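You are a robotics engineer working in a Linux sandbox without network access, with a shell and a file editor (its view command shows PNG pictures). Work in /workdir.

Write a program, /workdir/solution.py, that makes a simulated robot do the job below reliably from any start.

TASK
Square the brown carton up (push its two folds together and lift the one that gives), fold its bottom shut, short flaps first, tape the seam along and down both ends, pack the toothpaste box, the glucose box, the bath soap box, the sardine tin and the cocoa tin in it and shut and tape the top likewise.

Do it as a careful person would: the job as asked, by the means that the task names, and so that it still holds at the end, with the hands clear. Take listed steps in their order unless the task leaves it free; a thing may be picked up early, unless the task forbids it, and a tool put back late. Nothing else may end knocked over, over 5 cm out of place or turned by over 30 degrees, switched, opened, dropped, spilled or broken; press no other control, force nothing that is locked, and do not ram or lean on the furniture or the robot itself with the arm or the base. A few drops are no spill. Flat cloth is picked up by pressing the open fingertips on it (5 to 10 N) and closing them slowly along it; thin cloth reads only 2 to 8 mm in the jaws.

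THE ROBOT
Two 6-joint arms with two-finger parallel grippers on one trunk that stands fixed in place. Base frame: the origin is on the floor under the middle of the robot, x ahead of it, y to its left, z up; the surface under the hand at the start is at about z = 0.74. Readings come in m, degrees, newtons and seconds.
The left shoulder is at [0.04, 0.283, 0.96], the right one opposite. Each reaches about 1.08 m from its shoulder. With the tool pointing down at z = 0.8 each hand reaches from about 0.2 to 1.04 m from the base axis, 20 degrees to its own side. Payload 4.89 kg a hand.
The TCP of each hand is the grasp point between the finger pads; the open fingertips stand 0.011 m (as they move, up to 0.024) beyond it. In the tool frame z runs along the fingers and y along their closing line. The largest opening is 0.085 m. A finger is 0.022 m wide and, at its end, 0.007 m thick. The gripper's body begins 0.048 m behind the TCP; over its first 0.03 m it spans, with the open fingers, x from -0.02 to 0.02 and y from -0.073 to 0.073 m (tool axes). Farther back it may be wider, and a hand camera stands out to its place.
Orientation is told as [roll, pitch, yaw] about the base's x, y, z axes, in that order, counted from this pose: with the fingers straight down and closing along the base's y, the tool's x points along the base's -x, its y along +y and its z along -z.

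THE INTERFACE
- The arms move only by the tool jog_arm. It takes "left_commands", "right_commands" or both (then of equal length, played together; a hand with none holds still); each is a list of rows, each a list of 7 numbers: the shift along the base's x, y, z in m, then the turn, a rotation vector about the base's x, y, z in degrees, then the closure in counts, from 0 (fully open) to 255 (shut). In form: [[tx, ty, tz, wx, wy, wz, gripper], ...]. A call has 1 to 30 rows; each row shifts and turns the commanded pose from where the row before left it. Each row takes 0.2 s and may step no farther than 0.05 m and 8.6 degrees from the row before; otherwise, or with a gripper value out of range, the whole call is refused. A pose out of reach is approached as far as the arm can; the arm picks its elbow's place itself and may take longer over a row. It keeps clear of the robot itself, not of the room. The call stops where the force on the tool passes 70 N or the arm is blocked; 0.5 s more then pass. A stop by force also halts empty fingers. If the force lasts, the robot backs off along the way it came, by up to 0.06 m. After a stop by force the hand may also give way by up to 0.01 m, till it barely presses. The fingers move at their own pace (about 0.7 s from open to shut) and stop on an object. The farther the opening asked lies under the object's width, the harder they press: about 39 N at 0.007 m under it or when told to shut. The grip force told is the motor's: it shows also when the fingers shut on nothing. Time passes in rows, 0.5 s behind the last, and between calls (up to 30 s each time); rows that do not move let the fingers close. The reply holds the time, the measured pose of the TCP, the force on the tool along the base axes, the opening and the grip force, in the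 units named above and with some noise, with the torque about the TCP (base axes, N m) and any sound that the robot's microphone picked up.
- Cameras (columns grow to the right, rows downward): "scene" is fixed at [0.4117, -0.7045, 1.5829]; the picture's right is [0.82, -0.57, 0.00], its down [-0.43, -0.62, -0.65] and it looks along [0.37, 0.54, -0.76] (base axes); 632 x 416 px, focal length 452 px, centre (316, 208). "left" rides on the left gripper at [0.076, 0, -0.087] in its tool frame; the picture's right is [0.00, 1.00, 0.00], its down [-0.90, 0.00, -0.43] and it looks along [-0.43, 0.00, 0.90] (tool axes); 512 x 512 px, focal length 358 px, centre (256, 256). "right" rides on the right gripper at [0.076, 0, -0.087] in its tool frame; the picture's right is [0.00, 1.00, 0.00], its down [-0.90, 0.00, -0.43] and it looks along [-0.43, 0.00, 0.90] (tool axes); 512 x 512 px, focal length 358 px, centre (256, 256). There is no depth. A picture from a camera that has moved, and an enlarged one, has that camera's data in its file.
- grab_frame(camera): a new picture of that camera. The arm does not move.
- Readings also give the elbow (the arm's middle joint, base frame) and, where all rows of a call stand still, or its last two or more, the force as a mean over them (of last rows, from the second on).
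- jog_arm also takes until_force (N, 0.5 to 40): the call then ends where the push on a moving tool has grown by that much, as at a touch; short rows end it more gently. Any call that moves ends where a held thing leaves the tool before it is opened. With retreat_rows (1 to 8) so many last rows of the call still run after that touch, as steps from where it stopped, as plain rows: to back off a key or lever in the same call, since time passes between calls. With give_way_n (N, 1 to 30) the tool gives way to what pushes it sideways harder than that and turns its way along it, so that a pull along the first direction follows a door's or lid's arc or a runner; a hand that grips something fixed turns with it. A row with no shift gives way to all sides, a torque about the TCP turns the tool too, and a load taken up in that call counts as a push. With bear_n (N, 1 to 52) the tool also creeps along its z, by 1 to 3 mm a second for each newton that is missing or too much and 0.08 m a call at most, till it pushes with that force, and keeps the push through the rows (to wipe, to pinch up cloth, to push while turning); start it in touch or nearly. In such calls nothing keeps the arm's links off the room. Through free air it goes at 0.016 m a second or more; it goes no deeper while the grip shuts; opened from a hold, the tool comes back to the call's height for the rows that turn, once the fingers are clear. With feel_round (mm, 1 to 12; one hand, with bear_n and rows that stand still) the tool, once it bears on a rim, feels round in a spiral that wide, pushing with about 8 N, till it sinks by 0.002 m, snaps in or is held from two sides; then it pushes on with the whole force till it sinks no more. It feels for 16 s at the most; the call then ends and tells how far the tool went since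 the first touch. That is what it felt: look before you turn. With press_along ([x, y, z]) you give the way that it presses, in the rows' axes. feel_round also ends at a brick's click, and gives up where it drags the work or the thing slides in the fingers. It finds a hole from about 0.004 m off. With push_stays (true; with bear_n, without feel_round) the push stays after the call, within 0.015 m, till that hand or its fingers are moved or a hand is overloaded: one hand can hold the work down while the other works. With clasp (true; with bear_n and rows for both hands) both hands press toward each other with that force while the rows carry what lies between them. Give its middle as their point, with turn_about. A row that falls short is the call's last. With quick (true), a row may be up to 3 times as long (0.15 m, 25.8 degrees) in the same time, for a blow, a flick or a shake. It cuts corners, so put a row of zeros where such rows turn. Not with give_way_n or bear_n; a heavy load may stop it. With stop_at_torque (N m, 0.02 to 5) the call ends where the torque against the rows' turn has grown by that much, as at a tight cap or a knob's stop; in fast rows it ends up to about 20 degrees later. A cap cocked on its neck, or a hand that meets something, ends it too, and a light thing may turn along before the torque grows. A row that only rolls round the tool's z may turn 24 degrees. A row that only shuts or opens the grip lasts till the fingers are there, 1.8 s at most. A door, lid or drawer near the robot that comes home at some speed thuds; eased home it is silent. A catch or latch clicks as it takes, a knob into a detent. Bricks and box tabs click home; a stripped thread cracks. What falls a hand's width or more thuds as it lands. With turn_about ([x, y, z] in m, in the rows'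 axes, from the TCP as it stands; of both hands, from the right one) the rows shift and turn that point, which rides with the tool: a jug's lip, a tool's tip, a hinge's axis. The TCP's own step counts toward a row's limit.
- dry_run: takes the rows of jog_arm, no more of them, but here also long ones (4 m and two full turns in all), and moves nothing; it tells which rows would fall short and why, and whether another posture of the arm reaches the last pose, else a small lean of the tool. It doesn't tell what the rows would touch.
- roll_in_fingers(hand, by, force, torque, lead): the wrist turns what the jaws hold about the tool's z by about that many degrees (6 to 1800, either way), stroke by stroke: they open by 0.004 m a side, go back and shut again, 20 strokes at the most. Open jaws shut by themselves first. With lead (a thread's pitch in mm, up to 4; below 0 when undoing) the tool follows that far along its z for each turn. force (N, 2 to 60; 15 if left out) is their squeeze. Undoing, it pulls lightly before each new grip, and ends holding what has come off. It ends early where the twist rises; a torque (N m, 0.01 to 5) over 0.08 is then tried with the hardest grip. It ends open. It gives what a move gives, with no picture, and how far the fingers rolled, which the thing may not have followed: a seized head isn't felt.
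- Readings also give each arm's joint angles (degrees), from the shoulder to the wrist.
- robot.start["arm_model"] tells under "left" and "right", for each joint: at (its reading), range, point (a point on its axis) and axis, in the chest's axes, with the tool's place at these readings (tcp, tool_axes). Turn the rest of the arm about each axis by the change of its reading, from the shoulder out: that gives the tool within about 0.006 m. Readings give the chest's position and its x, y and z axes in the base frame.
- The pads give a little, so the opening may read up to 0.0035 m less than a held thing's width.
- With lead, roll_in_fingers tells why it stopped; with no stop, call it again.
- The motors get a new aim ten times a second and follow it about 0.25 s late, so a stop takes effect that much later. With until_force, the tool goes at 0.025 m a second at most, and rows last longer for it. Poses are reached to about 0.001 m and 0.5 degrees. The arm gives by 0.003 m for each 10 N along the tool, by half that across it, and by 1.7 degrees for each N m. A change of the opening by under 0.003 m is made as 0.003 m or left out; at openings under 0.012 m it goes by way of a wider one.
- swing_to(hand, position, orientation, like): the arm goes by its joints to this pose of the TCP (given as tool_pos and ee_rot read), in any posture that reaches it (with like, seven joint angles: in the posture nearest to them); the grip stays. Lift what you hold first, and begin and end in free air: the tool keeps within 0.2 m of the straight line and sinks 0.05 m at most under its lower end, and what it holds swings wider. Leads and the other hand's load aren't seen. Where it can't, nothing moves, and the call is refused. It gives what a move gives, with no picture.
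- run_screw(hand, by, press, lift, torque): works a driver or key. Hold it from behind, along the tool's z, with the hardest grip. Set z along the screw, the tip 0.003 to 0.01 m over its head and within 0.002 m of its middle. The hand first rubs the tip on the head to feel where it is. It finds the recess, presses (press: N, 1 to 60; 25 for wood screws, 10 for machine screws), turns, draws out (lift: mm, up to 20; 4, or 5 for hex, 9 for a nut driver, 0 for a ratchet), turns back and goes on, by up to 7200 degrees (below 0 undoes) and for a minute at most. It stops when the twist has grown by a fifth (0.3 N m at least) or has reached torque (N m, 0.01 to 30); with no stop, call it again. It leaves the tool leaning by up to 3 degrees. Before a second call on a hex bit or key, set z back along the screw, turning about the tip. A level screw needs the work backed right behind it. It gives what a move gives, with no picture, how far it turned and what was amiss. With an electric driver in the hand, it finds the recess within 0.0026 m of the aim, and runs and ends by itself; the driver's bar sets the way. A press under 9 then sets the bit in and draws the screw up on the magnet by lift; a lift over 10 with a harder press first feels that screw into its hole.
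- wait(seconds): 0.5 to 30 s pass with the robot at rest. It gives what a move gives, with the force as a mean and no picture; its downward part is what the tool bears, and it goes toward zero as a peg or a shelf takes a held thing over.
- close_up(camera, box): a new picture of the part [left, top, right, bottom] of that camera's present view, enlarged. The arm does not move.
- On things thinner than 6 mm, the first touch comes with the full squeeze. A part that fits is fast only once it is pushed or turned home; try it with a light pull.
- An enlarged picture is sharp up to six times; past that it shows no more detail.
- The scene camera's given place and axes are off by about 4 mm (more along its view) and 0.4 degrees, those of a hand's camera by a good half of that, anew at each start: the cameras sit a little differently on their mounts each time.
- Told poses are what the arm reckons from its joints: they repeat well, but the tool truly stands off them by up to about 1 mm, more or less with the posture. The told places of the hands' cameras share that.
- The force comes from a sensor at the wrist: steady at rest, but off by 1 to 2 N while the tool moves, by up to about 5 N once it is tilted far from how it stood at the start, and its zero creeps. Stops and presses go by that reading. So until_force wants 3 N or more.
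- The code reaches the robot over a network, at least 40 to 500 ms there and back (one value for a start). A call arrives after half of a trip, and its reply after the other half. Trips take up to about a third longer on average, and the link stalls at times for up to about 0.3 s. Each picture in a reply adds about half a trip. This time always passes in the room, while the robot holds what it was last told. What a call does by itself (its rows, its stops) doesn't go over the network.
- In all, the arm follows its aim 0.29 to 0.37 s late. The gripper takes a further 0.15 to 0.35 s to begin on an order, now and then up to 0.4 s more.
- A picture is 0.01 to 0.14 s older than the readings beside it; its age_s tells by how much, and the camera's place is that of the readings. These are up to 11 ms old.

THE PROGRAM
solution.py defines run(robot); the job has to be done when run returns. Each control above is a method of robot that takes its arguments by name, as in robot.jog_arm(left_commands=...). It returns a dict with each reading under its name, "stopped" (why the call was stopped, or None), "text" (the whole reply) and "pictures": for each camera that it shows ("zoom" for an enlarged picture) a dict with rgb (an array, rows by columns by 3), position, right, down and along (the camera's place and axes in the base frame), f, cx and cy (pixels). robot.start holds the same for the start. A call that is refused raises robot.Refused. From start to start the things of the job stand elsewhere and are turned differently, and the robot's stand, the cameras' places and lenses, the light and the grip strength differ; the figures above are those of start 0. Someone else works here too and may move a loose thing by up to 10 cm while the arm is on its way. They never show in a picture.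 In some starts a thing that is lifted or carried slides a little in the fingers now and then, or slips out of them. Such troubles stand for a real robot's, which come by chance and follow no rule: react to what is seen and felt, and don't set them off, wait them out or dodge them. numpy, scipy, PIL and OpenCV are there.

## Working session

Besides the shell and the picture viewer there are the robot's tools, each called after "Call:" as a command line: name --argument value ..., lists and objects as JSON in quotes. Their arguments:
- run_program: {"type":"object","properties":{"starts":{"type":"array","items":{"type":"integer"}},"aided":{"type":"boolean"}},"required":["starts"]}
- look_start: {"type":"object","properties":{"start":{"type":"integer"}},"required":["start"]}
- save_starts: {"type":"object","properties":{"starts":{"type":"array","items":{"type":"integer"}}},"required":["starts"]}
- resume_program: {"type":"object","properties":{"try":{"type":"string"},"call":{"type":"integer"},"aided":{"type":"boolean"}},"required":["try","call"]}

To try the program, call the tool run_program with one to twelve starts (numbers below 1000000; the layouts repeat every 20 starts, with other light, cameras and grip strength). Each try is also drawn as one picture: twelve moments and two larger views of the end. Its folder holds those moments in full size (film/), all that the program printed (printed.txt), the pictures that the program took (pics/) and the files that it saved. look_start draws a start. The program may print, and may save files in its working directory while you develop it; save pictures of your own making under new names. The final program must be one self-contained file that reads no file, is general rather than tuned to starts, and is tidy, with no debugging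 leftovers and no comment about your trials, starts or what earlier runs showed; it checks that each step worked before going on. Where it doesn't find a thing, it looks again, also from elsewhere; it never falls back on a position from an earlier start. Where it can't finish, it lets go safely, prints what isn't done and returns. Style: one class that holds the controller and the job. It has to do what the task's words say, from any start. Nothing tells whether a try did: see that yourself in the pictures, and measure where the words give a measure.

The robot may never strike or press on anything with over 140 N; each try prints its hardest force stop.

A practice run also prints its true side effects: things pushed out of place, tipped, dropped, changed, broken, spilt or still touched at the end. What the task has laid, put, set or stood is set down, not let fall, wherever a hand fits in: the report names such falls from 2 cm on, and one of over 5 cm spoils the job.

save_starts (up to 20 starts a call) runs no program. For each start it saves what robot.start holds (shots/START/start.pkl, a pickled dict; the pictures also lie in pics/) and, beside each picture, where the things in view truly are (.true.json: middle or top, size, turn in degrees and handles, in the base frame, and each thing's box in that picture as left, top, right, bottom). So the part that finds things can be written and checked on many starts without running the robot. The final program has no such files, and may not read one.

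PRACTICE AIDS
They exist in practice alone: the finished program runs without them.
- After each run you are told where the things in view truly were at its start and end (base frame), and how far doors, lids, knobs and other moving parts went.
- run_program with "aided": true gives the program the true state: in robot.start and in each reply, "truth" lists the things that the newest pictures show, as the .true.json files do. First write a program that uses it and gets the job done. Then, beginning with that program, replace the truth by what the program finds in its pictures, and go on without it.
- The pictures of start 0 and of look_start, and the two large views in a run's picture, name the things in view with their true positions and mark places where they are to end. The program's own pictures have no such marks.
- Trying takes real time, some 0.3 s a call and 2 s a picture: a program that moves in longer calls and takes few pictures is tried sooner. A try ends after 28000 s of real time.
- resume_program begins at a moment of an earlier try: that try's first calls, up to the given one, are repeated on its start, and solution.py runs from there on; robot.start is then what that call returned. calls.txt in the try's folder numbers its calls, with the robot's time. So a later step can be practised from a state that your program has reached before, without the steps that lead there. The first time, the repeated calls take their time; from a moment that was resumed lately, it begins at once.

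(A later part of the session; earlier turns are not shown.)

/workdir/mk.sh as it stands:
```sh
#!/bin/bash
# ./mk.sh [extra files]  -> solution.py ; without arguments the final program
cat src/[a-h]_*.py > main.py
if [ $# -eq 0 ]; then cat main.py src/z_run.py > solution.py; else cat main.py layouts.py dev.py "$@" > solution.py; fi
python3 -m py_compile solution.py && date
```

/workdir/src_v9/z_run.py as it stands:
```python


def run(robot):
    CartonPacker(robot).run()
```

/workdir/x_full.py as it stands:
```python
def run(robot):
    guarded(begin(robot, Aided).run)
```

```bash
cd /workdir; grep -n "lower_good\|lower_into\|carton top open\|MISHAP\|^      " runs/050_start202/log.txt | cut -c1-120 | sed -n 1,100p; : > layouts.py; ./mk.sh x_full.py
```

```text
2:   carton top open [ 0.5651 -0.2311 21.1623] q0.93 (5,-1,1)
3:      toothpaste box (237,290,17) -31.162328952664296 0
4:      glucose box (210,131,20) -61.162328952664296 0
5:      bath soap box (102,369,16) 77.8376710473357 0
6:      sardine tin (4,315,13) -77.1623289526643 0
7:      cocoa tin (97,233,22) 85.8376710473357 0
16:   carton top open [ 0.5685 -0.2365 20.1221] q0.97 (6,-7,0)
17:227 [503] lower_into_carton:1317 L(598,-255,988) F(0.2,0.4,-0.4) w40  bbf=90 C(642,-202,792)y20t90 fbf=90
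18:228 [506] lower_good:1252 L(599,-255,955) F(-0.4,-0.1,-0.2) w40 STOP row 1 (left hand): the force on the tool changed
19:229 [507] lower_good:1252 L(600,-255,954) F(-0.2,-0.3,-0.7) w40 STOP row 1 (left hand): the force on the tool changed
20:230 [509] lower_into_carton:1322 L(598,-255,988) F(-0.6,-0.9,-1.4) w40  bbf=90 C(642,-202,792)y20t90 fbf=90
21:231 [510] lower_into_carton:1317 L(593,-252,988) F(0.2,0.0,-1.1) w40  bbf=90 C(642,-202,792)y20t90 fbf=90
22:232 [520] lower_good:1252 L(592,-252,774) F(0.0,-0.3,-0.1) w40 STOP row 5 (left hand): the force on the tool changed 
23:233 [522] lower_good:1259 L(592,-252,774) F(0.2,-0.5,0.7) w49  bbf=90 C(642,-202,792)y20t90 fbf=90 lbf=90
24:234 [525] lower_into_carton:1322 L(593,-251,988) F(-0.6,-0.6,0.3) w49  bbf=90 C(642,-202,792)y20t90 fbf=90
31:   MISHAP RuntimeError('stopped in row 4 (left hand): the held thing left the tool; the commanded pose is now the mea
36:   carton top open [ 0.5649 -0.2308 20.4124] q0.91 (5,-1,0)
37:      toothpaste box (-2,-19,23) 0.5876078430759151 8
38:      glucose box (209,135,20) -61.412392156924085 0
39:      bath soap box (97,370,16) 78.58760784307592 0
40:      sardine tin (0,315,13) -76.41239215692408 0
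41:      cocoa tin (94,234,22) 86.58760784307592 0
52:   carton top open [ 0.5689 -0.2358 19.409 ] q0.97 (7,-7,-1)
53:258 [581] lower_into_carton:1317 L(575,-187,988) F(0.2,-0.2,-1.2) w50  C(642,-202,792)y20t90 fbf=90 lbf=90
54:259 [590] lower_good:1252 L(575,-186,780) F(-0.5,-0.7,0.2) w50 STOP row 5 (left hand): the force on the tool changed 
55:260 [592] lower_good:1259 L(575,-186,780) F(-0.4,-0.5,1.2) w58  bbf=90 C(642,-202,792)y20t90 fbf=90 lbf=90 rbf=90
56:261 [595] lower_into_carton:1322 L(575,-187,988) F(0.2,-0.6,0.2) w58  C(642,-202,792)y20t90 fbf=90 lbf=90
64:   MISHAP RuntimeError('stopped in row 6 (left hand): the held thing left the tool; the commanded pose is now the mea
69:   carton top open [ 0.5649 -0.231  20.8181] q0.92 (5,-1,1)
70:      toothpaste box (-2,-19,23) 0.18191596893976225 8
71:      glucose box (24,46,27) 0.18191596893976225 0
72:      bath soap box (112,343,16) 78.18191596893976 0
73:      sardine tin (3,315,13) -76.81808403106024 0
74:      cocoa tin (95,234,22) 86.18191596893976 0
85:   carton top open [ 0.5685 -0.2364 19.8915] q0.97 (6,-7,-0)
86:286 [656] lower_into_carton:1317 L(598,-254,988) F(-0.3,-0.5,-0.4) w52  bbf=90 C(642,-202,792)y20t90 fbf=90
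87:287 [665] lower_good:1252 L(598,-253,808) F(-0.6,-0.2,0.7) w52 STOP row 5 (left hand): the force on the tool changed 
88:288 [667] lower_good:1252 L(598,-253,808) F(0.6,-0.7,0.6) w52 STOP row 1 (left hand): the force on the tool changed b
89:289 [668] lower_good:1259 L(598,-253,808) F(0.3,-0.7,1.0) w61  bbf=90 C(642,-202,792)y20t90 fbf=90 lbf=90
90:290 [671] lower_into_carton:1322 L(598,-252,988) F(-0.2,-0.2,0.2) w61  bbf=90 C(642,-202,792)y20t90 fbf=90
99:   carton top open [ 0.5685 -0.2364 19.8863] q0.97 (6,-7,-0)
100:300 [697] lower_into_carton:1317 L(574,-186,987) F(-0.1,0.2,-0.5) w56  C(642,-202,792)y20t90 fbf=90 lbf=90
101:301 [705] lower_good:1252 L(574,-186,813) F(-0.3,-0.2,0.5) w56 STOP row 5 (left hand): the force on the tool changed
102:302 [707] lower_good:1252 L(574,-186,813) F(-0.7,-0.4,0.1) w56 STOP row 1 (left hand): the force on the tool changed
103:303 [708] lower_good:1259 L(574,-186,814) F(-0.3,-0.1,0.7) w65  bbf=90 C(642,-202,792)y20t90 fbf=90 lbf=90
104:304 [711] lower_into_carton:1322 L(574,-186,988) F(-0.2,-0.7,0.9) w65  C(642,-202,792)y20t90 fbf=90 lbf=90
113:   carton top open [ 0.5685 -0.2364 19.8816] q0.97 (6,-7,-0)
114:314 [736] lower_into_carton:1317 L(599,-316,1002) F(-0.9,-1.1,-0.2) w54  bbf=90 C(642,-202,792)y20t90 fbf=90
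115:315 [739] lower_good:1252 L(600,-316,965) F(-0.2,0.0,1.6) w54 STOP row 2 (left hand): the force on the tool changed 
116:316 [740] lower_good:1252 L(599,-316,964) F(-0.8,-0.9,0.0) w54 STOP row 1 (left hand): the force on the tool changed
117:317 [742] lower_into_carton:1322 L(599,-316,1003) F(-1.0,-0.9,-0.9) w54  bbf=90 C(642,-202,792)y20t90 fbf=90
118:318 [743] lower_into_carton:1317 L(591,-314,1002) F(-0.6,-0.6,-0.2) w54  bbf=90 C(642,-202,792)y20t90 fbf=90
119:319 [750] lower_good:1252 L(591,-314,878) F(-0.4,0.1,-0.2) w54 STOP row 3 (left hand): the force on the tool changed
120:320 [755] lower_good:1252 L(592,-314,788) F(0.0,-1.0,1.1) w54 STOP row 3 (left hand): the force on the tool changed 
121:321 [756] lower_good:1259 L(592,-314,788) F(-0.4,-0.8,1.0) w63  bbf=90 C(642,-202,792)y20t90 fbf=90 lbf=90
122:322 [759] lower_into_carton:1322 L(591,-314,1002) F(-0.7,-1.0,0.0) w63  bbf=90 C(642,-202,792)y20t90 fbf=90
124:   carton top open [ 0.5648 -0.2308 20.6659] q0.93 (5,-1,1)
125:      toothpaste box (-2,-18,23) 0.3340753550281619 8
126:      glucose box (24,46,27) 0.3340753550281619 0
127:      bath soap box (25,-19,57) -0.6659246449718239 8
128:      sardine tin (25,47,60) 0.3340753550281619 0
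129:      cocoa tin (-6,-84,29) -87.66592464497184 0
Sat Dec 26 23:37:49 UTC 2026
```

Call:
run_program --starts '[212,213,214,215,216,217,218,219,220,221,222,223]' --aided true

```text
start 212: the program ran to its end; ended at 682 s after 360 calls; force stops 0; side effects: none; picture: runs/051_start212/film.png
truly, at the start (base frame, m): brown carton middle [0.594, -0.177, 0.742], turned -81.0 degrees; toothpaste box middle [0.828, 0.147, 0.757], turned -158.0 degrees; brown carton inside top [0.55, -0.184, 0.828], turned -81.0 degrees; glucose box middle [0.759, 0.035, 0.76], turned 94.0 degrees; bath soap box middle [0.634, 0.037, 0.756], turned 17.0 degrees; sardine tin middle [0.7, 0.229, 0.753], turned -88.0 degrees; cocoa tin middle [0.533, 0.123, 0.762], turned -16.0 degrees; brown carton left bottom flap middle [0.5, -0.156, 0.749], turned to 0.0 degrees (shut 90.0, open 0.0); brown carton front bottom flap middle [0.501, -0.192, 0.742], turned to 0.0 degrees (shut 90.0, open 0.0); brown carton left wall middle [0.589, -0.142, 0.749], turned to 2.0 degrees (shut 90.0, open 0.0); brown carton back bottom flap middle [0.528, -0.36, 0.752], turned to 0.0 degrees (shut 90.0, open 0.0); brown carton back wall middle [0.621, -0.345, 0.752], turned to 178.0 degrees (shut 90.0, open 0.0); brown carton right bottom flap middle [0.537, -0.394, 0.745], turned to -0.0 degrees (shut 90.0, open 0.0); brown carton left top flap middle [0.678, -0.128, 0.749], turned to 0.0 degrees (shut 90.0, open 0.0); brown carton front top flap middle [0.687, -0.162, 0.742], turned to 0.0 degrees (shut 90.0, open 0.0); brown carton back top flap middle [0.713, -0.33, 0.752], turned to 0.0 degrees (shut 90.0, open 0.0)
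truly, at the end (base frame, m): brown carton middle [0.678, -0.181, 0.792], turned -70.0 degrees; red tape gun middle [0.719, -0.539, 0.769], turned 7.0 degrees; brown carton right top flap middle [0.624, -0.285, 0.839], turned to 89.9 degrees (shut 90.0, open 0.0)
truly, parts that move: brown carton left bottom flap turns from 90 (shut) to 0 (open) degrees: 0 at the start, 0 to 92.4 on the way, 89.7 at the end; brown carton front bottom flap turns from 90 (shut) to 0 (open) degrees: 0 at the start, 0 to 90.3 on the way, 90 at the end; brown carton left wall turns from 90 (shut) to 0 (open) degrees: 2 at the start, 2 to 135 on the way, 89.7 at the end; brown carton back bottom flap turns from 90 (shut) to 0 (open) degrees: 0 at the start, 0 to 90.3 on the way, 90 at the end; brown carton back wall turns from 90 (shut) to 0 (open) degrees: 178 at the start, 45 to 178 on the way, 90.3 at the end; brown carton right bottom flap turns from 90 (shut) to 0 (open) degrees: -0 at the start, -0 to 92.1 on the way, 89.7 at the end; brown carton left top flap turns from 90 (shut) to 0 (open) degrees: 0 at the start, 0 to 94.5 on the way, 89.9 at the end; brown carton front top flap turns from 90 (shut) to 0 (open) degrees: 0 at the start, -0.7 to 90.3 on the way, 90.2 at the end
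Mishap: the cocoa tin is not properly in the fingers
The carton is packed and taped.

start 213: the program ran to its end; ended at 667 s after 323 calls; force stops 0; side effects: none; picture: runs/051_start213/film.png
truly, at the start (base frame, m): brown carton middle [0.637, -0.11, 0.742], turned -113.0 degrees; toothpaste box middle [0.553, 0.226, 0.757], turned 7.0 degrees; brown carton inside top [0.596, -0.093, 0.828], turned -113.0 degrees; glucose box middle [0.702, 0.121, 0.76], turned -7.0 degrees; bath soap box middle [0.562, 0.132, 0.756], turned -106.0 degrees; sardine tin middle [0.653, 0.352, 0.753], turned 105.0 degrees; cocoa tin middle [0.476, 0.029, 0.762], turned 4.0 degrees; brown carton back wall middle [0.569, -0.266, 0.752], turned to 178.0 degrees (shut 90.0, open 0.0); brown carton back bottom flap middle [0.483, -0.229, 0.752], turned to 0.0 degrees (shut 90.0, open 0.0); brown carton right wall middle [0.555, -0.299, 0.745], turned to 2.0 degrees (shut 90.0, open 0.0); brown carton right bottom flap middle [0.473, -0.263, 0.745], turned to -0.0 degrees (shut 90.0, open 0.0); brown carton back top flap middle [0.655, -0.304, 0.752], turned to 0.0 degrees (shut 90.0, open 0.0); brown carton right top flap middle [0.638, -0.334, 0.745], turned to -0.0 degrees (shut 90.0, open 0.0); brown carton front bottom flap middle [0.55, -0.073, 0.742], turned to 0.0 degrees (shut 90.0, open 0.0); brown carton left wall middle [0.65, -0.078, 0.749], turned to 2.0 degrees (shut 90.0, open 0.0); brown carton left bottom flap middle [0.568, -0.042, 0.749], turned to 0.0 degrees (shut 90.0, open 0.0)
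truly, at the end (base frame, m): brown carton middle [0.656, -0.183, 0.792], turned -71.0 degrees; red tape gun middle [0.606, -0.504, 0.769], turned 0.0 degrees; brown carton right top flap middle [0.6, -0.286, 0.839], turned to 89.9 degrees (shut 90.0, open 0.0); brown carton right wall middle [0.614, -0.327, 0.792], turned to 89.9 degrees (shut 90.0, open 0.0)
truly, parts that move: brown carton back wall turns from 90 (shut) to 0 (open) degrees: 178 at the start, 45 to 178 on the way, 90.1 at the end; brown carton back bottom flap turns from 90 (shut) to 0 (open) degrees: 0 at the start, -0.2 to 90.3 on the way, 90 at the end; brown carton right wall turns from 90 (shut) to 0 (open) degrees: 2 at the start, 2 to 135 on the way, 89.9 at the end; brown carton right bottom flap turns from 90 (shut) to 0 (open) degrees: -0 at the start, -0 to 93.4 on the way, 89.7 at the end; brown carton back top flap turns from 90 (shut) to 0 (open) degrees: 0 at the start, -0.7 to 90.3 on the way, 90.1 at the end; brown carton right top flap turns from 90 (shut) to 0 (open) degrees: -0 at the start, -0 to 91.7 on the way, 89.9 at the end; brown carton front bottom flap turns from 90 (shut) to 0 (open) degrees: 0 at the start, -0.2 to 90.3 on the way, 90 at the end; brown carton left wall turns from 90 (shut) to 0 (open) degrees: 2 at the start, 2 to 135 on the way, 89.9 at the end
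The carton is packed and taped.

start 214: the program ran to its end; ended at 678 s after 322 calls; force stops 0; side effects: none; picture: runs/051_start214/film.png
truly, at the start (base frame, m): brown carton middle [0.584, -0.165, 0.742], turned -103.0 degrees; toothpaste box middle [0.846, 0.114, 0.757], turned -51.0 degrees; brown carton inside top [0.54, -0.155, 0.828], turned -103.0 degrees; glucose box middle [0.664, 0.054, 0.76], turned -87.0 degrees; bath soap box middle [0.566, 0.109, 0.756], turned 87.0 degrees; sardine tin middle [0.654, 0.213, 0.753], turned -69.0 degrees; cocoa tin middle [0.446, 0.07, 0.762], turned 60.0 degrees; brown carton back top flap middle [0.638, -0.351, 0.752], turned to 0.0 degrees (shut 90.0, open 0.0); brown carton right top flap middle [0.627, -0.385, 0.745], turned to -0.0 degrees (shut 90.0, open 0.0); brown carton back wall middle [0.547, -0.331, 0.752], turned to 178.0 degrees (shut 90.0, open 0.0); brown carton right wall middle [0.539, -0.365, 0.745], turned to 2.0 degrees (shut 90.0, open 0.0); brown carton front top flap middle [0.675, -0.185, 0.742], turned to 0.0 degrees (shut 90.0, open 0.0); carton leaflet middle [0.921, -0.243, 0.873], turned -81.0 degrees; brown carton left top flap middle [0.679, -0.15, 0.749], turned to 0.0 degrees (shut 90.0, open 0.0); brown carton back bottom flap middle [0.455, -0.31, 0.752], turned to 0.0 degrees (shut 90.0, open 0.0); brown carton right bottom flap middle [0.451, -0.345, 0.745], turned to -0.0 degrees (shut 90.0, open 0.0)
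truly, at the end (base frame, m): brown carton middle [0.642, -0.203, 0.792], turned -71.0 degrees; brown carton right top flap middle [0.586, -0.307, 0.839], turned to 89.9 degrees (shut 90.0, open 0.0); brown carton right wall middle [0.6, -0.348, 0.792], turned to 89.6 degrees (shut 90.0, open 0.0); red tape gun middle [0.74, -0.627, 0.769], turned 33.0 degrees; brown carton back top flap middle [0.519, -0.247, 0.843], turned to 90.1 degrees (shut 90.0, open 0.0)
truly, parts that move: brown carton back top flap turns from 90 (shut) to 0 (open) degrees: 0 at the start, -0.4 to 90.3 on the way, 90.1 at the end; brown carton right top flap turns from 90 (shut) to 0 (open) degrees: -0 at the start, -0 to 91.6 on the way, 89.9 at the end; brown carton back wall turns from 90 (shut) to 0 (open) degrees: 178 at the start, 45 to 178 on the way, 90.4 at the end; brown carton right wall turns from 90 (shut) to 0 (open) degrees: 2 at the start, 2 to 135 on the way, 89.6 at the end; brown carton front top flap turns from 90 (shut) to 0 (open) degrees: 0 at the start, -0.1 to 90.3 on the way, 90.2 at the end; brown carton left top flap turns from 90 (shut) to 0 (open) degrees: 0 at the start, 0 to 92.6 on the way, 89.9 at the end; brown carton back bottom flap turns from 90 (shut) to 0 (open) degrees: 0 at the start, -0.1 to 90.3 on the way, 90 at the end; brown carton right bottom flap turns from 90 (shut) to 0 (open) degrees: -0 at the start, -0 to 94.2 on the way, 89.7 at the end
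The carton is packed and taped.

start 215: the program ran to its end; ended at 776 s after 375 calls; force stops 0; side effects: none; picture: runs/051_start215/film.png
truly, at the start (base frame, m): brown carton middle [0.677, -0.285, 0.742], turned -107.0 degrees; toothpaste box middle [0.88, -0.057, 0.757], turned -133.0 degrees; brown carton inside top [0.634, -0.272, 0.828], turned -107.0 degrees; glucose box middle [0.714, -0.01, 0.76], turned 178.0 degrees; bath soap box middle [0.68, 0.129, 0.756], turned 145.0 degrees; sardine tin middle [0.529, 0.026, 0.753], turned -101.0 degrees; cocoa tin middle [0.504, -0.086, 0.762], turned 95.0 degrees; brown carton back bottom flap middle [0.538, -0.421, 0.752], turned to 0.0 degrees (shut 90.0, open 0.0); brown carton right bottom flap middle [0.531, -0.456, 0.745], turned to -0.0 degrees (shut 90.0, open 0.0); brown carton back wall middle [0.628, -0.448, 0.752], turned to 178.0 degrees (shut 90.0, open 0.0); brown carton right wall middle [0.617, -0.482, 0.745], turned to 2.0 degrees (shut 90.0, open 0.0); brown carton front bottom flap middle [0.587, -0.258, 0.742], turned to 0.0 degrees (shut 90.0, open 0.0); brown carton left bottom flap middle [0.6, -0.226, 0.749], turned to 0.0 degrees (shut 90.0, open 0.0); brown carton left wall middle [0.687, -0.252, 0.749], turned to 2.0 degrees (shut 90.0, open 0.0); brown carton back top flap middle [0.717, -0.475, 0.752], turned to 0.0 degrees (shut 90.0, open 0.0); brown carton right top flap middle [0.704, -0.507, 0.745], turned to -0.0 degrees (shut 90.0, open 0.0)
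truly, at the end (base frame, m): brown carton middle [0.679, -0.171, 0.792], turned -69.0 degrees; red tape gun middle [0.674, -0.694, 0.769], turned 11.0 degrees
truly, parts that move: brown carton back bottom flap turns from 90 (shut) to 0 (open) degrees: 0 at the start, 0 to 90.3 on the way, 90 at the end; brown carton right bottom flap turns from 90 (shut) to 0 (open) degrees: -0 at the start, -0 to 94.5 on the way, 89.7 at the end; brown carton back wall turns from 90 (shut) to 0 (open) degrees: 178 at the start, 45 to 178 on the way, 90.1 at the end; brown carton right wall turns from 90 (shut) to 0 (open) degrees: 2 at the start, 2 to 135 on the way, 89.9 at the end; brown carton front bottom flap turns from 90 (shut) to 0 (open) degrees: 0 at the start, 0 to 90.3 on the way, 90 at the end; brown carton left bottom flap turns from 90 (shut) to 0 (open) degrees: 0 at the start, 0 to 93.8 on the way, 89.7 at the end; brown carton left wall turns from 90 (shut) to 0 (open) degrees: 2 at the start, 2 to 135 on the way, 89.9 at the end; brown carton back top flap turns from 90 (shut) to 0 (open) degrees: 0 at the start, 0 to 90.3 on the way, 90.1 at the end
The carton is packed and taped.

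start 216: the program ran to its end; ended at 645 s after 330 calls; force stops 0; side effects: none; picture: runs/051_start216/film.png
truly, at the start (base frame, m): toothpaste box middle [0.758, 0.179, 0.757], turned 50.0 degrees; brown carton inside top [0.47, -0.087, 0.828], turned -90.0 degrees; glucose box middle [0.612, 0.161, 0.76], turned 138.0 degrees; bath soap box middle [0.483, 0.36, 0.756], turned 28.0 degrees; sardine tin middle [0.62, 0.312, 0.753], turned -60.0 degrees; cocoa tin middle [0.497, 0.132, 0.762], turned -100.0 degrees; brown carton back top flap middle [0.609, -0.256, 0.752], turned to 0.0 degrees (shut 90.0, open 0.0); brown carton back wall middle [0.515, -0.257, 0.752], turned to 178.0 degrees (shut 90.0, open 0.0); brown carton front top flap middle [0.608, -0.086, 0.742], turned to 0.0 degrees (shut 90.0, open 0.0); brown carton left top flap middle [0.604, -0.051, 0.749], turned to 0.0 degrees (shut 90.0, open 0.0); brown carton back bottom flap middle [0.421, -0.258, 0.752], turned to 0.0 degrees (shut 90.0, open 0.0); brown carton left wall middle [0.514, -0.052, 0.749], turned to 2.0 degrees (shut 90.0, open 0.0); brown carton front bottom flap middle [0.42, -0.088, 0.742], turned to 0.0 degrees (shut 90.0, open 0.0); red tape gun middle [0.617, -0.514, 0.769], turned -2.0 degrees; brown carton left bottom flap middle [0.424, -0.053, 0.749], turned to 0.0 degrees (shut 90.0, open 0.0); carton leaflet middle [0.945, -0.128, 0.873], turned -94.0 degrees
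truly, at the end (base frame, m): brown carton middle [0.657, -0.181, 0.792], turned -69.0 degrees; red tape gun middle [0.622, -0.509, 0.769], turned -2.0 degrees; brown carton right top flap middle [0.604, -0.286, 0.839], turned to 89.9 degrees (shut 90.0, open 0.0); brown carton right wall middle [0.62, -0.327, 0.792], turned to 89.7 degrees (shut 90.0, open 0.0)
truly, parts that move: brown carton back top flap turns from 90 (shut) to 0 (open) degrees: 0 at the start, 0 to 90.3 on the way, 90.1 at the end; brown carton back wall turns from 90 (shut) to 0 (open) degrees: 178 at the start, 45 to 178 on the way, 90.3 at the end; brown carton front top flap turns from 90 (shut) to 0 (open) degrees: 0 at the start, -0.4 to 90.3 on the way, 90.2 at the end; brown carton left top flap turns from 90 (shut) to 0 (open) degrees: 0 at the start, 0 to 92.1 on the way, 89.9 at the end; brown carton back bottom flap turns from 90 (shut) to 0 (open) degrees: 0 at the start, 0 to 90.3 on the way, 90 at the end; brown carton left wall turns from 90 (shut) to 0 (open) degrees: 2 at the start, 2 to 135 on the way, 89.7 at the end; brown carton front bottom flap turns from 90 (shut) to 0 (open) degrees: 0 at the start, -0.1 to 90.3 on the way, 90 at the end; brown carton left bottom flap turns from 90 (shut) to 0 (open) degrees: 0 at the start, 0 to 94 on the way, 89.7 at the end
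The carton is packed and taped.

start 217: the program ran to its end; ended at 751 s after 335 calls; force stops 0; side effects: none; picture: runs/051_start217/film.png
truly, at the start (base frame, m): brown carton middle [0.584, -0.087, 0.742], turned -91.0 degrees; toothpaste box middle [0.756, 0.055, 0.757], turned -70.0 degrees; brown carton inside top [0.539, -0.086, 0.828], turned -91.0 degrees; glucose box middle [0.579, 0.28, 0.76], turned -14.0 degrees; bath soap box middle [0.445, 0.214, 0.756], turned -70.0 degrees; sardine tin middle [0.61, 0.103, 0.753], turned 35.0 degrees; cocoa tin middle [0.456, 0.091, 0.762], turned -26.0 degrees; brown carton back top flap middle [0.675, -0.259, 0.752], turned to 0.0 degrees (shut 90.0, open 0.0); brown carton back wall middle [0.581, -0.257, 0.752], turned to 178.0 degrees (shut 90.0, open 0.0); brown carton back bottom flap middle [0.487, -0.255, 0.752], turned to 0.0 degrees (shut 90.0, open 0.0); brown carton front top flap middle [0.678, -0.089, 0.742], turned to 0.0 degrees (shut 90.0, open 0.0); brown carton left top flap middle [0.674, -0.054, 0.749], turned to 0.0 degrees (shut 90.0, open 0.0); brown carton left wall middle [0.585, -0.052, 0.749], turned to 2.0 degrees (shut 90.0, open 0.0); red tape gun middle [0.592, -0.551, 0.769], turned 4.0 degrees; brown carton front bottom flap middle [0.49, -0.086, 0.742], turned to 0.0 degrees (shut 90.0, open 0.0); carton leaflet middle [0.944, -0.168, 0.873], turned -88.0 degrees
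truly, at the end (base frame, m): brown carton middle [0.66, -0.182, 0.792], turned -70.0 degrees; red tape gun middle [0.597, -0.552, 0.769], turned 4.0 degrees; brown carton right wall middle [0.619, -0.326, 0.792], turned to 89.7 degrees (shut 90.0, open 0.0)
truly, parts that move: brown carton back top flap turns from 90 (shut) to 0 (open) degrees: 0 at the start, -0.1 to 90.3 on the way, 90.1 at the end; brown carton back wall turns from 90 (shut) to 0 (open) degrees: 178 at the start, 45 to 178 on the way, 90.3 at the end; brown carton back bottom flap turns from 90 (shut) to 0 (open) degrees: 0 at the start, 0 to 90.3 on the way, 90 at the end; brown carton front top flap turns from 90 (shut) to 0 (open) degrees: 0 at the start, 0 to 90.3 on the way, 90.2 at the end; brown carton left top flap turns from 90 (shut) to 0 (open) degrees: 0 at the start, 0 to 92.8 on the way, 89.9 at the end; brown carton left wall turns from 90 (shut) to 0 (open) degrees: 2 at the start, 2 to 135 on the way, 89.7 at the end; brown carton front bottom flap turns from 90 (shut) to 0 (open) degrees: 0 at the start, -0.2 to 90.3 on the way, 90 at the end; brown carton left bottom flap turns from 90 (shut) to 0 (open) degrees: 0 at the start, 0 to 94.9 on the way, 89.7 at the end
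The carton is packed and taped.

start 218: the program ran to its end; ended at 867 s after 426 calls; force stops 0; side effects: none; picture: runs/051_start218/film.png
truly, at the start (base frame, m): toothpaste box middle [0.902, 0.033, 0.757], turned -9.0 degrees; brown carton inside top [0.744, -0.201, 0.828], turned -102.0 degrees; glucose box middle [0.73, -0.035, 0.76], turned -177.0 degrees; bath soap box middle [0.735, 0.127, 0.756], turned -163.0 degrees; sardine tin middle [0.582, 0.089, 0.753], turned -92.0 degrees; cocoa tin middle [0.613, -0.067, 0.762], turned 124.0 degrees; brown carton back bottom flap middle [0.66, -0.357, 0.752], turned to 0.0 degrees (shut 90.0, open 0.0); brown carton back wall middle [0.752, -0.377, 0.752], turned to 178.0 degrees (shut 90.0, open 0.0); brown carton right bottom flap middle [0.656, -0.392, 0.745], turned to -0.0 degrees (shut 90.0, open 0.0); brown carton right wall middle [0.744, -0.411, 0.745], turned to 2.0 degrees (shut 90.0, open 0.0); brown carton back top flap middle [0.843, -0.396, 0.752], turned to 0.0 degrees (shut 90.0, open 0.0); brown carton right top flap middle [0.832, -0.43, 0.745], turned to -0.0 degrees (shut 90.0, open 0.0); brown carton front bottom flap middle [0.696, -0.191, 0.742], turned to 0.0 degrees (shut 90.0, open 0.0); brown carton left bottom flap middle [0.707, -0.157, 0.749], turned to 0.0 degrees (shut 90.0, open 0.0); brown carton left wall middle [0.795, -0.176, 0.749], turned to 2.0 degrees (shut 90.0, open 0.0); brown carton front top flap middle [0.879, -0.23, 0.742], turned to 0.0 degrees (shut 90.0, open 0.0)
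truly, at the end (base frame, m): brown carton middle [0.676, -0.174, 0.792], turned -70.0 degrees; red tape gun middle [0.697, -0.662, 0.769], turned 2.0 degrees
truly, parts that move: brown carton back bottom flap turns from 90 (shut) to 0 (open) degrees: 0 at the start, 0 to 90.3 on the way, 90 at the end; brown carton back wall turns from 90 (shut) to 0 (open) degrees: 178 at the start, 45 to 178 on the way, 90.3 at the end; brown carton right bottom flap turns from 90 (shut) to 0 (open) degrees: -0 at the start, -0 to 92.9 on the way, 89.7 at the end; brown carton right wall turns from 90 (shut) to 0 (open) degrees: 2 at the start, 2 to 135 on the way, 89.7 at the end; brown carton back top flap turns from 90 (shut) to 0 (open) degrees: 0 at the start, 0 to 90.3 on the way, 90.1 at the end; brown carton right top flap turns from 90 (shut) to 0 (open) degrees: -0 at the start, -0 to 92 on the way, 89.9 at the end; brown carton front bottom flap turns from 90 (shut) to 0 (open) degrees: 0 at the start, 0 to 90.3 on the way, 90 at the end; brown carton left bottom flap turns from 90 (shut) to 0 (open) degrees: 0 at the start, 0 to 95.4 on the way, 89.7 at the end
Mishap: stopped in row 4 (left hand): the held thing left the tool; the commanded pose is now the measured one
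Mishap: the hand met something at the glucose box
The carton is packed and taped.

start 219: the program ran to its end; ended at 912 s after 460 calls; force stops 0; side effects: none; picture: runs/051_start219/film.png
truly, at the start (base frame, m): brown carton middle [0.627, -0.155, 0.742], turned -101.0 degrees; toothpaste box middle [0.745, 0.253, 0.757], turned -29.0 degrees; brown carton inside top [0.583, -0.147, 0.828], turned -101.0 degrees; glucose box middle [0.713, 0.083, 0.76], turned -165.0 degrees; bath soap box middle [0.502, 0.134, 0.756], turned -65.0 degrees; sardine tin middle [0.589, 0.147, 0.753], turned -92.0 degrees; cocoa tin middle [0.436, 0.028, 0.762], turned -102.0 degrees; brown carton back wall middle [0.595, -0.322, 0.752], turned to 178.0 degrees (shut 90.0, open 0.0); brown carton back bottom flap middle [0.503, -0.304, 0.752], turned to 0.0 degrees (shut 90.0, open 0.0); brown carton back top flap middle [0.687, -0.34, 0.752], turned to 0.0 degrees (shut 90.0, open 0.0); brown carton left wall middle [0.634, -0.12, 0.749], turned to 2.0 degrees (shut 90.0, open 0.0); brown carton front bottom flap middle [0.535, -0.137, 0.742], turned to 0.0 degrees (shut 90.0, open 0.0); brown carton front top flap middle [0.719, -0.173, 0.742], turned to 0.0 degrees (shut 90.0, open 0.0); brown carton left bottom flap middle [0.545, -0.104, 0.749], turned to 0.0 degrees (shut 90.0, open 0.0); brown carton left top flap middle [0.722, -0.137, 0.749], turned to 0.0 degrees (shut 90.0, open 0.0); carton leaflet middle [0.898, -0.114, 0.873], turned -91.0 degrees
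truly, at the end (base frame, m): brown carton middle [0.655, -0.183, 0.792], turned -69.0 degrees; red tape gun middle [0.673, -0.572, 0.769], turned 21.0 degrees; brown carton right top flap middle [0.602, -0.287, 0.839], turned to 89.9 degrees (shut 90.0, open 0.0); brown carton right wall middle [0.617, -0.327, 0.792], turned to 90.1 degrees (shut 90.0, open 0.0)
truly, parts that move: brown carton back wall turns from 90 (shut) to 0 (open) degrees: 178 at the start, 45 to 178 on the way, 89.9 at the end; brown carton back bottom flap turns from 90 (shut) to 0 (open) degrees: 0 at the start, -0.1 to 90.3 on the way, 90 at the end; brown carton back top flap turns from 90 (shut) to 0 (open) degrees: 0 at the start, -0.5 to 90.3 on the way, 90.1 at the end; brown carton left wall turns from 90 (shut) to 0 (open) degrees: 2 at the start, 2 to 135 on the way, 90.1 at the end; brown carton front bottom flap turns from 90 (shut) to 0 (open) degrees: 0 at the start, -0.1 to 90.3 on the way, 90 at the end; brown carton front top flap turns from 90 (shut) to 0 (open) degrees: 0 at the start, -0.3 to 90.3 on the way, 90.2 at the end; brown carton left bottom flap turns from 90 (shut) to 0 (open) degrees: 0 at the start, 0 to 92.9 on the way, 89.7 at the end; brown carton left top flap turns from 90 (shut) to 0 (open) degrees: 0 at the start, 0 to 90.8 on the way, 89.9 at the end
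Mishap: the bath soap box is not properly in the fingers
Mishap: the bath soap box does not stay where it is seen
Mishap: stopped in row 30 (right hand): the held thing left the tool; the commanded pose is now the measured one
Mishap: stopped in row 12 (right hand): the held thing left the tool; the commanded pose is now the measured one
Mishap: stopped in row 7 (right hand): the held thing left the tool; the commanded pose is now the measured one
Mishap: stopped in row 9 (right hand): the held thing left the tool; the commanded pose is now the measured one
The carton is packed and taped.

start 220: the program ran to its end; ended at 712 s after 377 calls; force stops 0; side effects: none; picture: runs/051_start220/film.png
truly, at the start (base frame, m): brown carton middle [0.796, -0.198, 0.742], turned -94.0 degrees; toothpaste box middle [0.631, 0.265, 0.757], turned -163.0 degrees; brown carton inside top [0.751, -0.195, 0.828], turned -94.0 degrees; glucose box middle [0.604, 0.147, 0.76], turned 138.0 degrees; bath soap box middle [0.756, 0.022, 0.756], turned 104.0 degrees; sardine tin middle [0.952, 0.068, 0.753], turned 103.0 degrees; cocoa tin middle [0.582, -0.067, 0.762], turned -87.0 degrees; brown carton back bottom flap middle [0.69, -0.361, 0.752], turned to 0.0 degrees (shut 90.0, open 0.0); brown carton back wall middle [0.784, -0.367, 0.752], turned to 178.0 degrees (shut 90.0, open 0.0); brown carton front bottom flap middle [0.702, -0.191, 0.742], turned to 0.0 degrees (shut 90.0, open 0.0); brown carton back top flap middle [0.877, -0.374, 0.752], turned to 0.0 degrees (shut 90.0, open 0.0); brown carton left bottom flap middle [0.708, -0.157, 0.749], turned to 0.0 degrees (shut 90.0, open 0.0); brown carton left wall middle [0.798, -0.163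, 0.749], turned to 2.0 degrees (shut 90.0, open 0.0); brown carton front top flap middle [0.889, -0.204, 0.742], turned to 0.0 degrees (shut 90.0, open 0.0); brown carton left top flap middle [0.888, -0.169, 0.749], turned to 0.0 degrees (shut 90.0, open 0.0); red tape gun middle [0.848, -0.629, 0.769], turned 4.0 degrees
truly, at the end (base frame, m): brown carton middle [0.72, -0.117, 0.792], turned -68.0 degrees
truly, parts that move: brown carton back bottom flap turns from 90 (shut) to 0 (open) degrees: 0 at the start, -0.2 to 90.3 on the way, 90 at the end; brown carton back wall turns from 90 (shut) to 0 (open) degrees: 178 at the start, 45 to 178 on the way, 90.3 at the end; brown carton front bottom flap turns from 90 (shut) to 0 (open) degrees: 0 at the start, -0.3 to 90.3 on the way, 90 at the end; brown carton back top flap turns from 90 (shut) to 0 (open) degrees: 0 at the start, -0.6 to 90.3 on the way, 90.2 at the end; brown carton left bottom flap turns from 90 (shut) to 0 (open) degrees: 0 at the start, 0 to 93.5 on the way, 89.7 at the end; brown carton left wall turns from 90 (shut) to 0 (open) degrees: 2 at the start, 2 to 135 on the way, 89.7 at the end; brown carton front top flap turns from 90 (shut) to 0 (open) degrees: 0 at the start, -0.4 to 90.3 on the way, 90.2 at the end; brown carton left top flap turns from 90 (shut) to 0 (open) degrees: 0 at the start, 0 to 91.8 on the way, 90 at the end
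The carton is packed and taped.

start 221: the program ran to its end; ended at 698 s after 369 calls; force stops 0; side effects: none; picture: runs/051_start221/film.png
truly, at the start (base frame, m): toothpaste box middle [0.752, 0.077, 0.757], turned 65.0 degrees; brown carton inside top [0.675, -0.13, 0.828], turned -114.0 degrees; glucose box middle [0.894, 0.135, 0.76], turned 95.0 degrees; bath soap box middle [0.552, 0.206, 0.756], turned -96.0 degrees; sardine tin middle [0.725, 0.209, 0.753], turned -8.0 degrees; brown carton back bottom flap middle [0.562, -0.265, 0.752], turned to 0.0 degrees (shut 90.0, open 0.0); brown carton back wall middle [0.648, -0.303, 0.752], turned to 178.0 degrees (shut 90.0, open 0.0); brown carton back top flap middle [0.734, -0.341, 0.752], turned to 0.0 degrees (shut 90.0, open 0.0); brown carton front bottom flap middle [0.63, -0.11, 0.742], turned to 0.0 degrees (shut 90.0, open 0.0); brown carton left bottom flap middle [0.648, -0.079, 0.749], turned to 0.0 degrees (shut 90.0, open 0.0); brown carton left wall middle [0.73, -0.115, 0.749], turned to 2.0 degrees (shut 90.0, open 0.0); brown carton front top flap middle [0.802, -0.185, 0.742], turned to 0.0 degrees (shut 90.0, open 0.0); brown carton left top flap middle [0.813, -0.152, 0.749], turned to 0.0 degrees (shut 90.0, open 0.0)
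truly, at the end (base frame, m): brown carton middle [0.671, -0.172, 0.792], turned -69.0 degrees
truly, parts that move: brown carton back bottom flap turns from 90 (shut) to 0 (open) degrees: 0 at the start, 0 to 90.3 on the way, 90 at the end; brown carton back wall turns from 90 (shut) to 0 (open) degrees: 178 at the start, 45 to 178 on the way, 90.4 at the end; brown carton back top flap turns from 90 (shut) to 0 (open) degrees: 0 at the start, 0 to 90.3 on the way, 90.1 at the end; brown carton front bottom flap turns from 90 (shut) to 0 (open) degrees: 0 at the start, -0.4 to 90.3 on the way, 90 at the end; brown carton left bottom flap turns from 90 (shut) to 0 (open) degrees: 0 at the start, 0 to 94.4 on the way, 89.7 at the end; brown carton left wall turns from 90 (shut) to 0 (open) degrees: 2 at the start, 2 to 135 on the way, 89.6 at the end; brown carton front top flap turns from 90 (shut) to 0 (open) degrees: 0 at the start, -0.3 to 90.3 on the way, 90.2 at the end; brown carton left top flap turns from 90 (shut) to 0 (open) degrees: 0 at the start, 0 to 92.1 on the way, 89.9 at the end
The carton is packed and taped.

start 222: the program ran to its end; ended at 716 s after 364 calls; force stops 0; side effects: none; picture: runs/051_start222/film.png
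truly, at the start (base frame, m): brown carton middle [0.532, -0.26, 0.742], turned -97.0 degrees; toothpaste box middle [0.693, 0.116, 0.757], turned -11.0 degrees; brown carton inside top [0.488, -0.255, 0.828], turned -97.0 degrees; glucose box middle [0.687, -0.085, 0.76], turned -41.0 degrees; bath soap box middle [0.502, -0.07, 0.756], turned -82.0 degrees; sardine tin middle [0.466, 0.06, 0.753], turned -57.0 degrees; cocoa tin middle [0.585, -0.065, 0.762], turned -73.0 degrees; brown carton back wall middle [0.512, -0.429, 0.752], turned to 178.0 degrees (shut 90.0, open 0.0); brown carton back bottom flap middle [0.419, -0.418, 0.752], turned to 0.0 degrees (shut 90.0, open 0.0); brown carton back top flap middle [0.605, -0.44, 0.752], turned to 0.0 degrees (shut 90.0, open 0.0); brown carton front bottom flap middle [0.439, -0.249, 0.742], turned to 0.0 degrees (shut 90.0, open 0.0); brown carton left wall middle [0.537, -0.226, 0.749], turned to 2.0 degrees (shut 90.0, open 0.0); brown carton front top flap middle [0.626, -0.272, 0.742], turned to 0.0 degrees (shut 90.0, open 0.0); brown carton left bottom flap middle [0.447, -0.215, 0.749], turned to 0.0 degrees (shut 90.0, open 0.0); brown carton left top flap middle [0.626, -0.236, 0.749], turned to 0.0 degrees (shut 90.0, open 0.0); carton leaflet middle [0.855, -0.398, 0.873], turned -89.0 degrees
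truly, at the end (base frame, m): brown carton middle [0.647, -0.191, 0.792], turned -70.0 degrees; red tape gun middle [0.616, -0.73, 0.769], turned 12.0 degrees; brown carton right top flap middle [0.593, -0.295, 0.839], turned to 89.9 degrees (shut 90.0, open 0.0); brown carton right wall middle [0.608, -0.336, 0.792], turned to 89.7 degrees (shut 90.0, open 0.0)
truly, parts that move: brown carton back wall turns from 90 (shut) to 0 (open) degrees: 178 at the start, 45 to 178 on the way, 90.3 at the end; brown carton back bottom flap turns from 90 (shut) to 0 (open) degrees: 0 at the start, -0.3 to 90.3 on the way, 90 at the end; brown carton back top flap turns from 90 (shut) to 0 (open) degrees: 0 at the start, -0.3 to 90.3 on the way, 90.1 at the end; brown carton front bottom flap turns from 90 (shut) to 0 (open) degrees: 0 at the start, -0.4 to 90.3 on the way, 90 at the end; brown carton left wall turns from 90 (shut) to 0 (open) degrees: 2 at the start, 2 to 135 on the way, 89.7 at the end; brown carton front top flap turns from 90 (shut) to 0 (open) degrees: 0 at the start, -0.3 to 90.3 on the way, 90.2 at the end; brown carton left bottom flap turns from 90 (shut) to 0 (open) degrees: 0 at the start, 0 to 94.5 on the way, 89.7 at the end; brown carton left top flap turns from 90 (shut) to 0 (open) degrees: 0 at the start, 0 to 92.5 on the way, 89.9 at the end
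The carton is packed and taped.

start 223: the program ran to its end; ended at 815 s after 419 calls; force stops 0; side effects: none; picture: runs/051_start223/film.png
truly, at the start (base frame, m): brown carton middle [0.642, -0.214, 0.742], turned -86.0 degrees; toothpaste box middle [0.7, 0.159, 0.757], turned -20.0 degrees; brown carton inside top [0.598, -0.217, 0.828], turned -86.0 degrees; glucose box middle [0.635, -0.016, 0.76], turned -37.0 degrees; bath soap box middle [0.513, -0.024, 0.756], turned 120.0 degrees; sardine tin middle [0.525, 0.12, 0.753], turned -135.0 degrees; cocoa tin middle [0.769, -0.032, 0.762], turned 43.0 degrees; brown carton back bottom flap middle [0.561, -0.39, 0.752], turned to 0.0 degrees (shut 90.0, open 0.0); brown carton right bottom flap middle [0.568, -0.425, 0.745], turned to -0.0 degrees (shut 90.0, open 0.0); brown carton back wall middle [0.655, -0.383, 0.752], turned to 178.0 degrees (shut 90.0, open 0.0); red tape gun middle [0.628, -0.581, 0.769], turned 23.0 degrees; brown carton back top flap middle [0.748, -0.376, 0.752], turned to 0.0 degrees (shut 90.0, open 0.0); brown carton front bottom flap middle [0.549, -0.221, 0.742], turned to 0.0 degrees (shut 90.0, open 0.0); brown carton left bottom flap middle [0.55, -0.185, 0.749], turned to 0.0 degrees (shut 90.0, open 0.0); brown carton left wall middle [0.64, -0.179, 0.749], turned to 2.0 degrees (shut 90.0, open 0.0); brown carton front top flap middle [0.736, -0.207, 0.742], turned to 0.0 degrees (shut 90.0, open 0.0)
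truly, at the end (base frame, m): brown carton middle [0.655, -0.183, 0.792], turned -71.0 degrees; red tape gun middle [0.632, -0.583, 0.769], turned 24.0 degrees; brown carton right top flap middle [0.598, -0.286, 0.839], turned to 89.9 degrees (shut 90.0, open 0.0); brown carton right wall middle [0.612, -0.327, 0.792], turned to 89.7 degrees (shut 90.0, open 0.0)
truly, parts that move: brown carton back bottom flap turns from 90 (shut) to 0 (open) degrees: 0 at the start, -0.4 to 90.3 on the way, 90 at the end; brown carton right bottom flap turns from 90 (shut) to 0 (open) degrees: -0 at the start, -0 to 93.3 on the way, 89.7 at the end; brown carton back wall turns from 90 (shut) to 0 (open) degrees: 178 at the start, 45 to 178 on the way, 90.3 at the end; brown carton back top flap turns from 90 (shut) to 0 (open) degrees: 0 at the start, -0.7 to 90.3 on the way, 90.1 at the end; brown carton front bottom flap turns from 90 (shut) to 0 (open) degrees: 0 at the start, 0 to 90.3 on the way, 90 at the end; brown carton left bottom flap turns from 90 (shut) to 0 (open) degrees: 0 at the start, 0 to 94 on the way, 89.7 at the end; brown carton left wall turns from 90 (shut) to 0 (open) degrees: 2 at the start, 2 to 135 on the way, 89.7 at the end; brown carton front top flap turns from 90 (shut) to 0 (open) degrees: 0 at the start, -0.6 to 90.3 on the way, 90.2 at the end
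Mishap: stopped in row 4 (left hand): the held thing left the tool; the commanded pose is now the measured one
Mishap: the hand met something at the bath soap box
Mishap: stopped in row 7 (left hand): the held thing left the tool; the commanded pose is now the measured one
The carton is packed and taped.
```

```bash
cd /workdir; ./mk.sh; md5sum solution.py; n=$(grep -n "not properly" runs/051_start219/log.txt | head -1 | cut -d: -f1); sed -n "$((n-8)),$((n+45))p" runs/051_start219/log.txt | cut -c1-130; echo ------; n=$(grep -n "hand met" runs/051_start223/log.txt | head -1 | cut -d: -f1); sed -n "$((n-6)),$((n+14))p" runs/051_start223/log.txt | cut -c1-130
```

```text
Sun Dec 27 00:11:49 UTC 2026
374028e6728db186ccaaa698f8c4c1fd  solution.py
185 [349] lower_good:1252 L(577,-161,773) F(-0.5,1.5,-0.6) w50 STOP row 5 (left hand): the force on the tool changed by as much as
186 [351] lower_good:1259 L(577,-162,773) F(-0.2,1.3,-0.4) w58  bbf=90 C(657,-181,792)y20t90 fbf=90 lbf=90
187 [354] lower_into_carton:1322 L(576,-162,988) F(0.4,1.1,-0.7) w58  bbf=90 C(657,-181,792)y20t90 fbf=90 lbf=90
188 [358] approach_good:1226 L(504,132,886) F(0.1,0.8,-0.3) w82  C(657,-181,792)y20t90 fbf=90 lbf=90
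   thing bath soap box [  0.501    0.1323 -64.9931]  q1.00 (-1,-2,0) on
190 [362] take_good:1238 L(501,132,798) F(0.1,0.7,0.2) w74  C(657,-181,792)y20t90 fbf=90 lbf=90
191 [365] take_good:1238 L(501,132,766) F(0.0,1.0,-0.3) w74  C(657,-181,792)y20t90 fbf=90 lbf=90
192 [366] take_good:1240 L(501,132,766) F(0.0,1.1,0.1) w0  C(657,-181,792)y20t90 fbf=90 lbf=90
   MISHAP RuntimeError('the bath soap box is not properly in the fingers')
193 [368] let_go:1420 L(501,132,766) F(-0.2,0.8,0.1) w0  C(657,-181,792)y20t90 fbf=90 lbf=90
194 [369] let_go:1435 L(501,132,766) F(-0.3,0.9,-0.3) w11  C(657,-181,792)y20t90 fbf=90 lbf=90
195 [372] let_go:1436 L(501,132,1006) F(0.3,1.1,-1.0) w11  C(657,-181,792)y20t90 lbf=90
196 [374] find_carton:625 L(494,-8,1037) F(-0.8,2.0,-0.6) w85 R(655,-417,1037) F(-0.1,0.1,-0.5) w85  C(657,-181,792)y20t90 lbf=90
   carton top open [ 0.5746 -0.2116 21.2295] q0.96 (-1,-1,1)
      toothpaste box (-2,-25,23) -0.22946395627343463 7
      glucose box (19,46,27) 0.7705360437265654 0
      bath soap box (30,282,16) 88.77053604372657 0
      sardine tin (143,329,13) 66.77053604372657 0
      cocoa tin (-42,274,22) 56.770536043726565 0
199 [378] look_over:543 L(450,110,1240) F(0.2,0.8,-0.2) w85  bbf=90 C(657,-181,792)y20t90 fbf=90 rbf=90
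   thing bath soap box [  0.5027   0.0596 -70.1129]  q1.00 (3,-2,-0) on
201 [382] approach_good:1226 L(436,117,909) F(-0.7,1.4,-0.3) w85  C(657,-181,792)y20t90 lbf=90 rbf=90
   thing bath soap box [  0.5013   0.0591 -69.2624]  q0.93 (1,-3,1) on
203 [384] draw:1287 L(428,120,909) F(0.2,1.7,-1.4) w0  C(657,-181,792)y20t90 lbf=90
204 [390] draw:1288 L(485,73,803) F(0.0,1.8,-0.4) w0  C(657,-181,792)y20t90 fbf=90 lbf=90
205 [392] press:522 L(485,73,801) F(0.0,2.0,-0.5) w0  C(657,-181,792)y20t90 fbf=90 lbf=90
206 [392] press:522 L(485,72,800) F(0.4,1.6,-0.2) w0  C(657,-181,792)y20t90 fbf=90 lbf=90
207 [393] press:522 L(485,73,799) F(0.2,2.0,-0.7) w0  C(657,-181,792)y20t90 fbf=90 lbf=90
208 [394] press:522 L(485,73,798) F(0.0,1.5,2.0) w0  C(657,-181,792)y20t90 fbf=90 lbf=90
209 [395] press:522 L(485,73,798) F(-0.3,1.7,2.2) w0  C(657,-181,792)y20t90 fbf=90 lbf=90
210 [396] press:522 L(485,73,798) F(-0.4,1.6,4.4) w0  C(657,-181,792)y20t90 fbf=90 lbf=90
211 [398] draw:1291 L(508,54,798) F(-2.6,3.7,4.9) w0  bbf=90 C(657,-181,792)y20t90 fbf=90 lbf=90
212 [399] withdraw:1296 L(478,80,903) F(0.3,1.1,-1.5) w0  C(657,-181,792)y20t90 lbf=90
213 [403] approach_good:1226 L(524,39,887) F(0.4,0.4,0.5) w82  C(657,-181,792)y20t90 fbf=90 lbf=90
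   thing bath soap box [  0.5213   0.0412 -70.324 ]  q1.00 (-2,-2,-0) on
215 [410] approach_good:1226 L(522,41,886) F(0.4,0.1,0.0) w82  C(657,-181,792)y20t90 fbf=90 lbf=90
   thing bath soap box [  0.5239   0.0459 -69.9784]  q1.00 (1,3,0) on
217 [416] approach_good:1226 L(525,46,885) F(0.0,0.8,0.0) w82  C(657,-181,792)y20t90 fbf=90 lbf=90
   thing bath soap box [  0.5213   0.0413 -70.3099]  q1.00 (-2,-2,-0) on
219 [423] approach_good:1226 L(520,41,887) F(-0.1,1.0,-0.1) w82  C(657,-181,792)y20t90 fbf=90 lbf=90
   thing bath soap box [  0.5239   0.0462 -69.9666]  q1.00 (1,3,0) on
   MISHAP RuntimeError('the bath soap box does not stay where it is seen')
221 [425] let_go:1420 L(521,42,887) F(-0.1,0.9,0.0) w82  C(657,-181,792)y20t90 fbf=90 lbf=90
222 [427] let_go:1435 L(521,42,887) F(-0.2,1.0,0.0) w85  C(657,-181,792)y20t90 fbf=90 lbf=90
223 [429] let_go:1436 L(521,42,1040) F(0.2,0.9,-0.8) w85  C(657,-181,792)y20t90 lbf=90
224 [434] find_carton:625 L(494,-6,1037) F(-0.2,1.6,-0.2) w85 R(654,-417,1037) F(-0.2,1.2,-0.2) w85  C(657,-181,792)y20t90 lbf=90
   carton top open [ 0.5748 -0.212  21.433 ] q0.97 (-1,-1,1)
      toothpaste box (-2,-25,23) -0.43303522647266846 7
      glucose box (19,46,27) 0.5669647735273315 0
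      bath soap box (45,256,16) 88.56696477352733 0
      sardine tin (144,329,13) 66.56696477352733 0
      cocoa tin (-41,274,22) 56.56696477352733 0
227 [439] look_over:543 L(450,109,1240) F(0.4,0.6,-0.9) w85  bbf=90 C(657,-181,792)y20t90 fbf=90 rbf=90
   thing bath soap box [  0.5256   0.0408 -70.4126]  q1.00 (3,-2,-0) on
------
   thing sardine tin [ 0.5258  0.123  45.219 ]  q1.00 (1,3,0) on
   thing cocoa tin [  0.7705  -0.0291 143.6774]  q0.95 (1,3,0) on
38 [79] approach_good:1226 L(514,-21,886) F(-0.3,-0.1,0.3) w82  C(642,-214,742)y4t0 lw=2
   thing bath soap box [  0.5151  -0.0218 -59.9846]  q1.00 (1,1,0) on
40 [84] take_good:1238 L(515,-22,799) F(0.2,-0.1,0.1) w74  C(642,-214,742)y4t0 lw=2
41 [86] take_good:1238 L(515,-22,788) F(-0.6,-1.1,1.6) w74 STOP row 1 (left hand): the force on the tool changed by as much as w  
   MISHAP RuntimeError('the hand met something at the bath soap box')
42 [87] let_go:1420 L(515,-22,788) F(0.2,-0.6,0.4) w74 R(751,-451,1120) F(1.2,-0.5,1.1) w85  C(642,-214,742)y4t0 lw=2
43 [88] let_go:1435 L(515,-22,788) F(0.2,-0.5,0.0) w85 R(750,-451,1120) F(1.1,-0.3,1.0) w85  C(642,-214,742)y4t0 lw=2
44 [91] let_go:1436 L(515,-22,1028) F(-0.1,-0.5,-0.1) w85 R(754,-451,1160) F(0.0,-1.0,0.1) w85  C(642,-214,742)y4t0 lw=2
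45 [94] look_over:543 L(450,110,1240) F(0.4,-0.4,-0.1) w85 R(450,-450,1240) F(0.2,-0.9,0.1) w85  C(642,-214,742)y4t0
48 [97] look_over:543 L(680,110,1199) F(-0.2,-0.7,0.1) w85 R(680,-450,1201) F(-0.6,-0.2,0.5) w85  C(642,-214,742)y4t0
   carton flat [ 0.6486 -0.2948  4.2436] q0.97 (1,4,0)
   thing tape gun [ 0.6286 -0.5795 24.0077]  q0.88 (1,2,1) on
   thing toothpaste box [  0.7013   0.1638 -19.5387]  q1.00 (1,5,0) on
   thing glucose box [  0.6788   0.0622 -36.7719]  q0.92 (-0,2,0) on
   thing bath soap box [  0.568   -0.0354 -60.3657]  q0.98 (0,2,-0) on
   thing sardine tin [ 0.5257  0.123  45.4148]  q1.00 (1,3,0) on
   thing cocoa tin [  0.7706  -0.028  143.8124]  q0.96 (2,4,0) on
51 [109] approach_good:1226 L(568,-36,887) F(0.3,-0.3,0.5) w82  C(642,-214,742)y4t0 lw=2
   thing bath soap box [  0.5698  -0.0352 -60.7283]  q1.00 (2,2,-1) on
```

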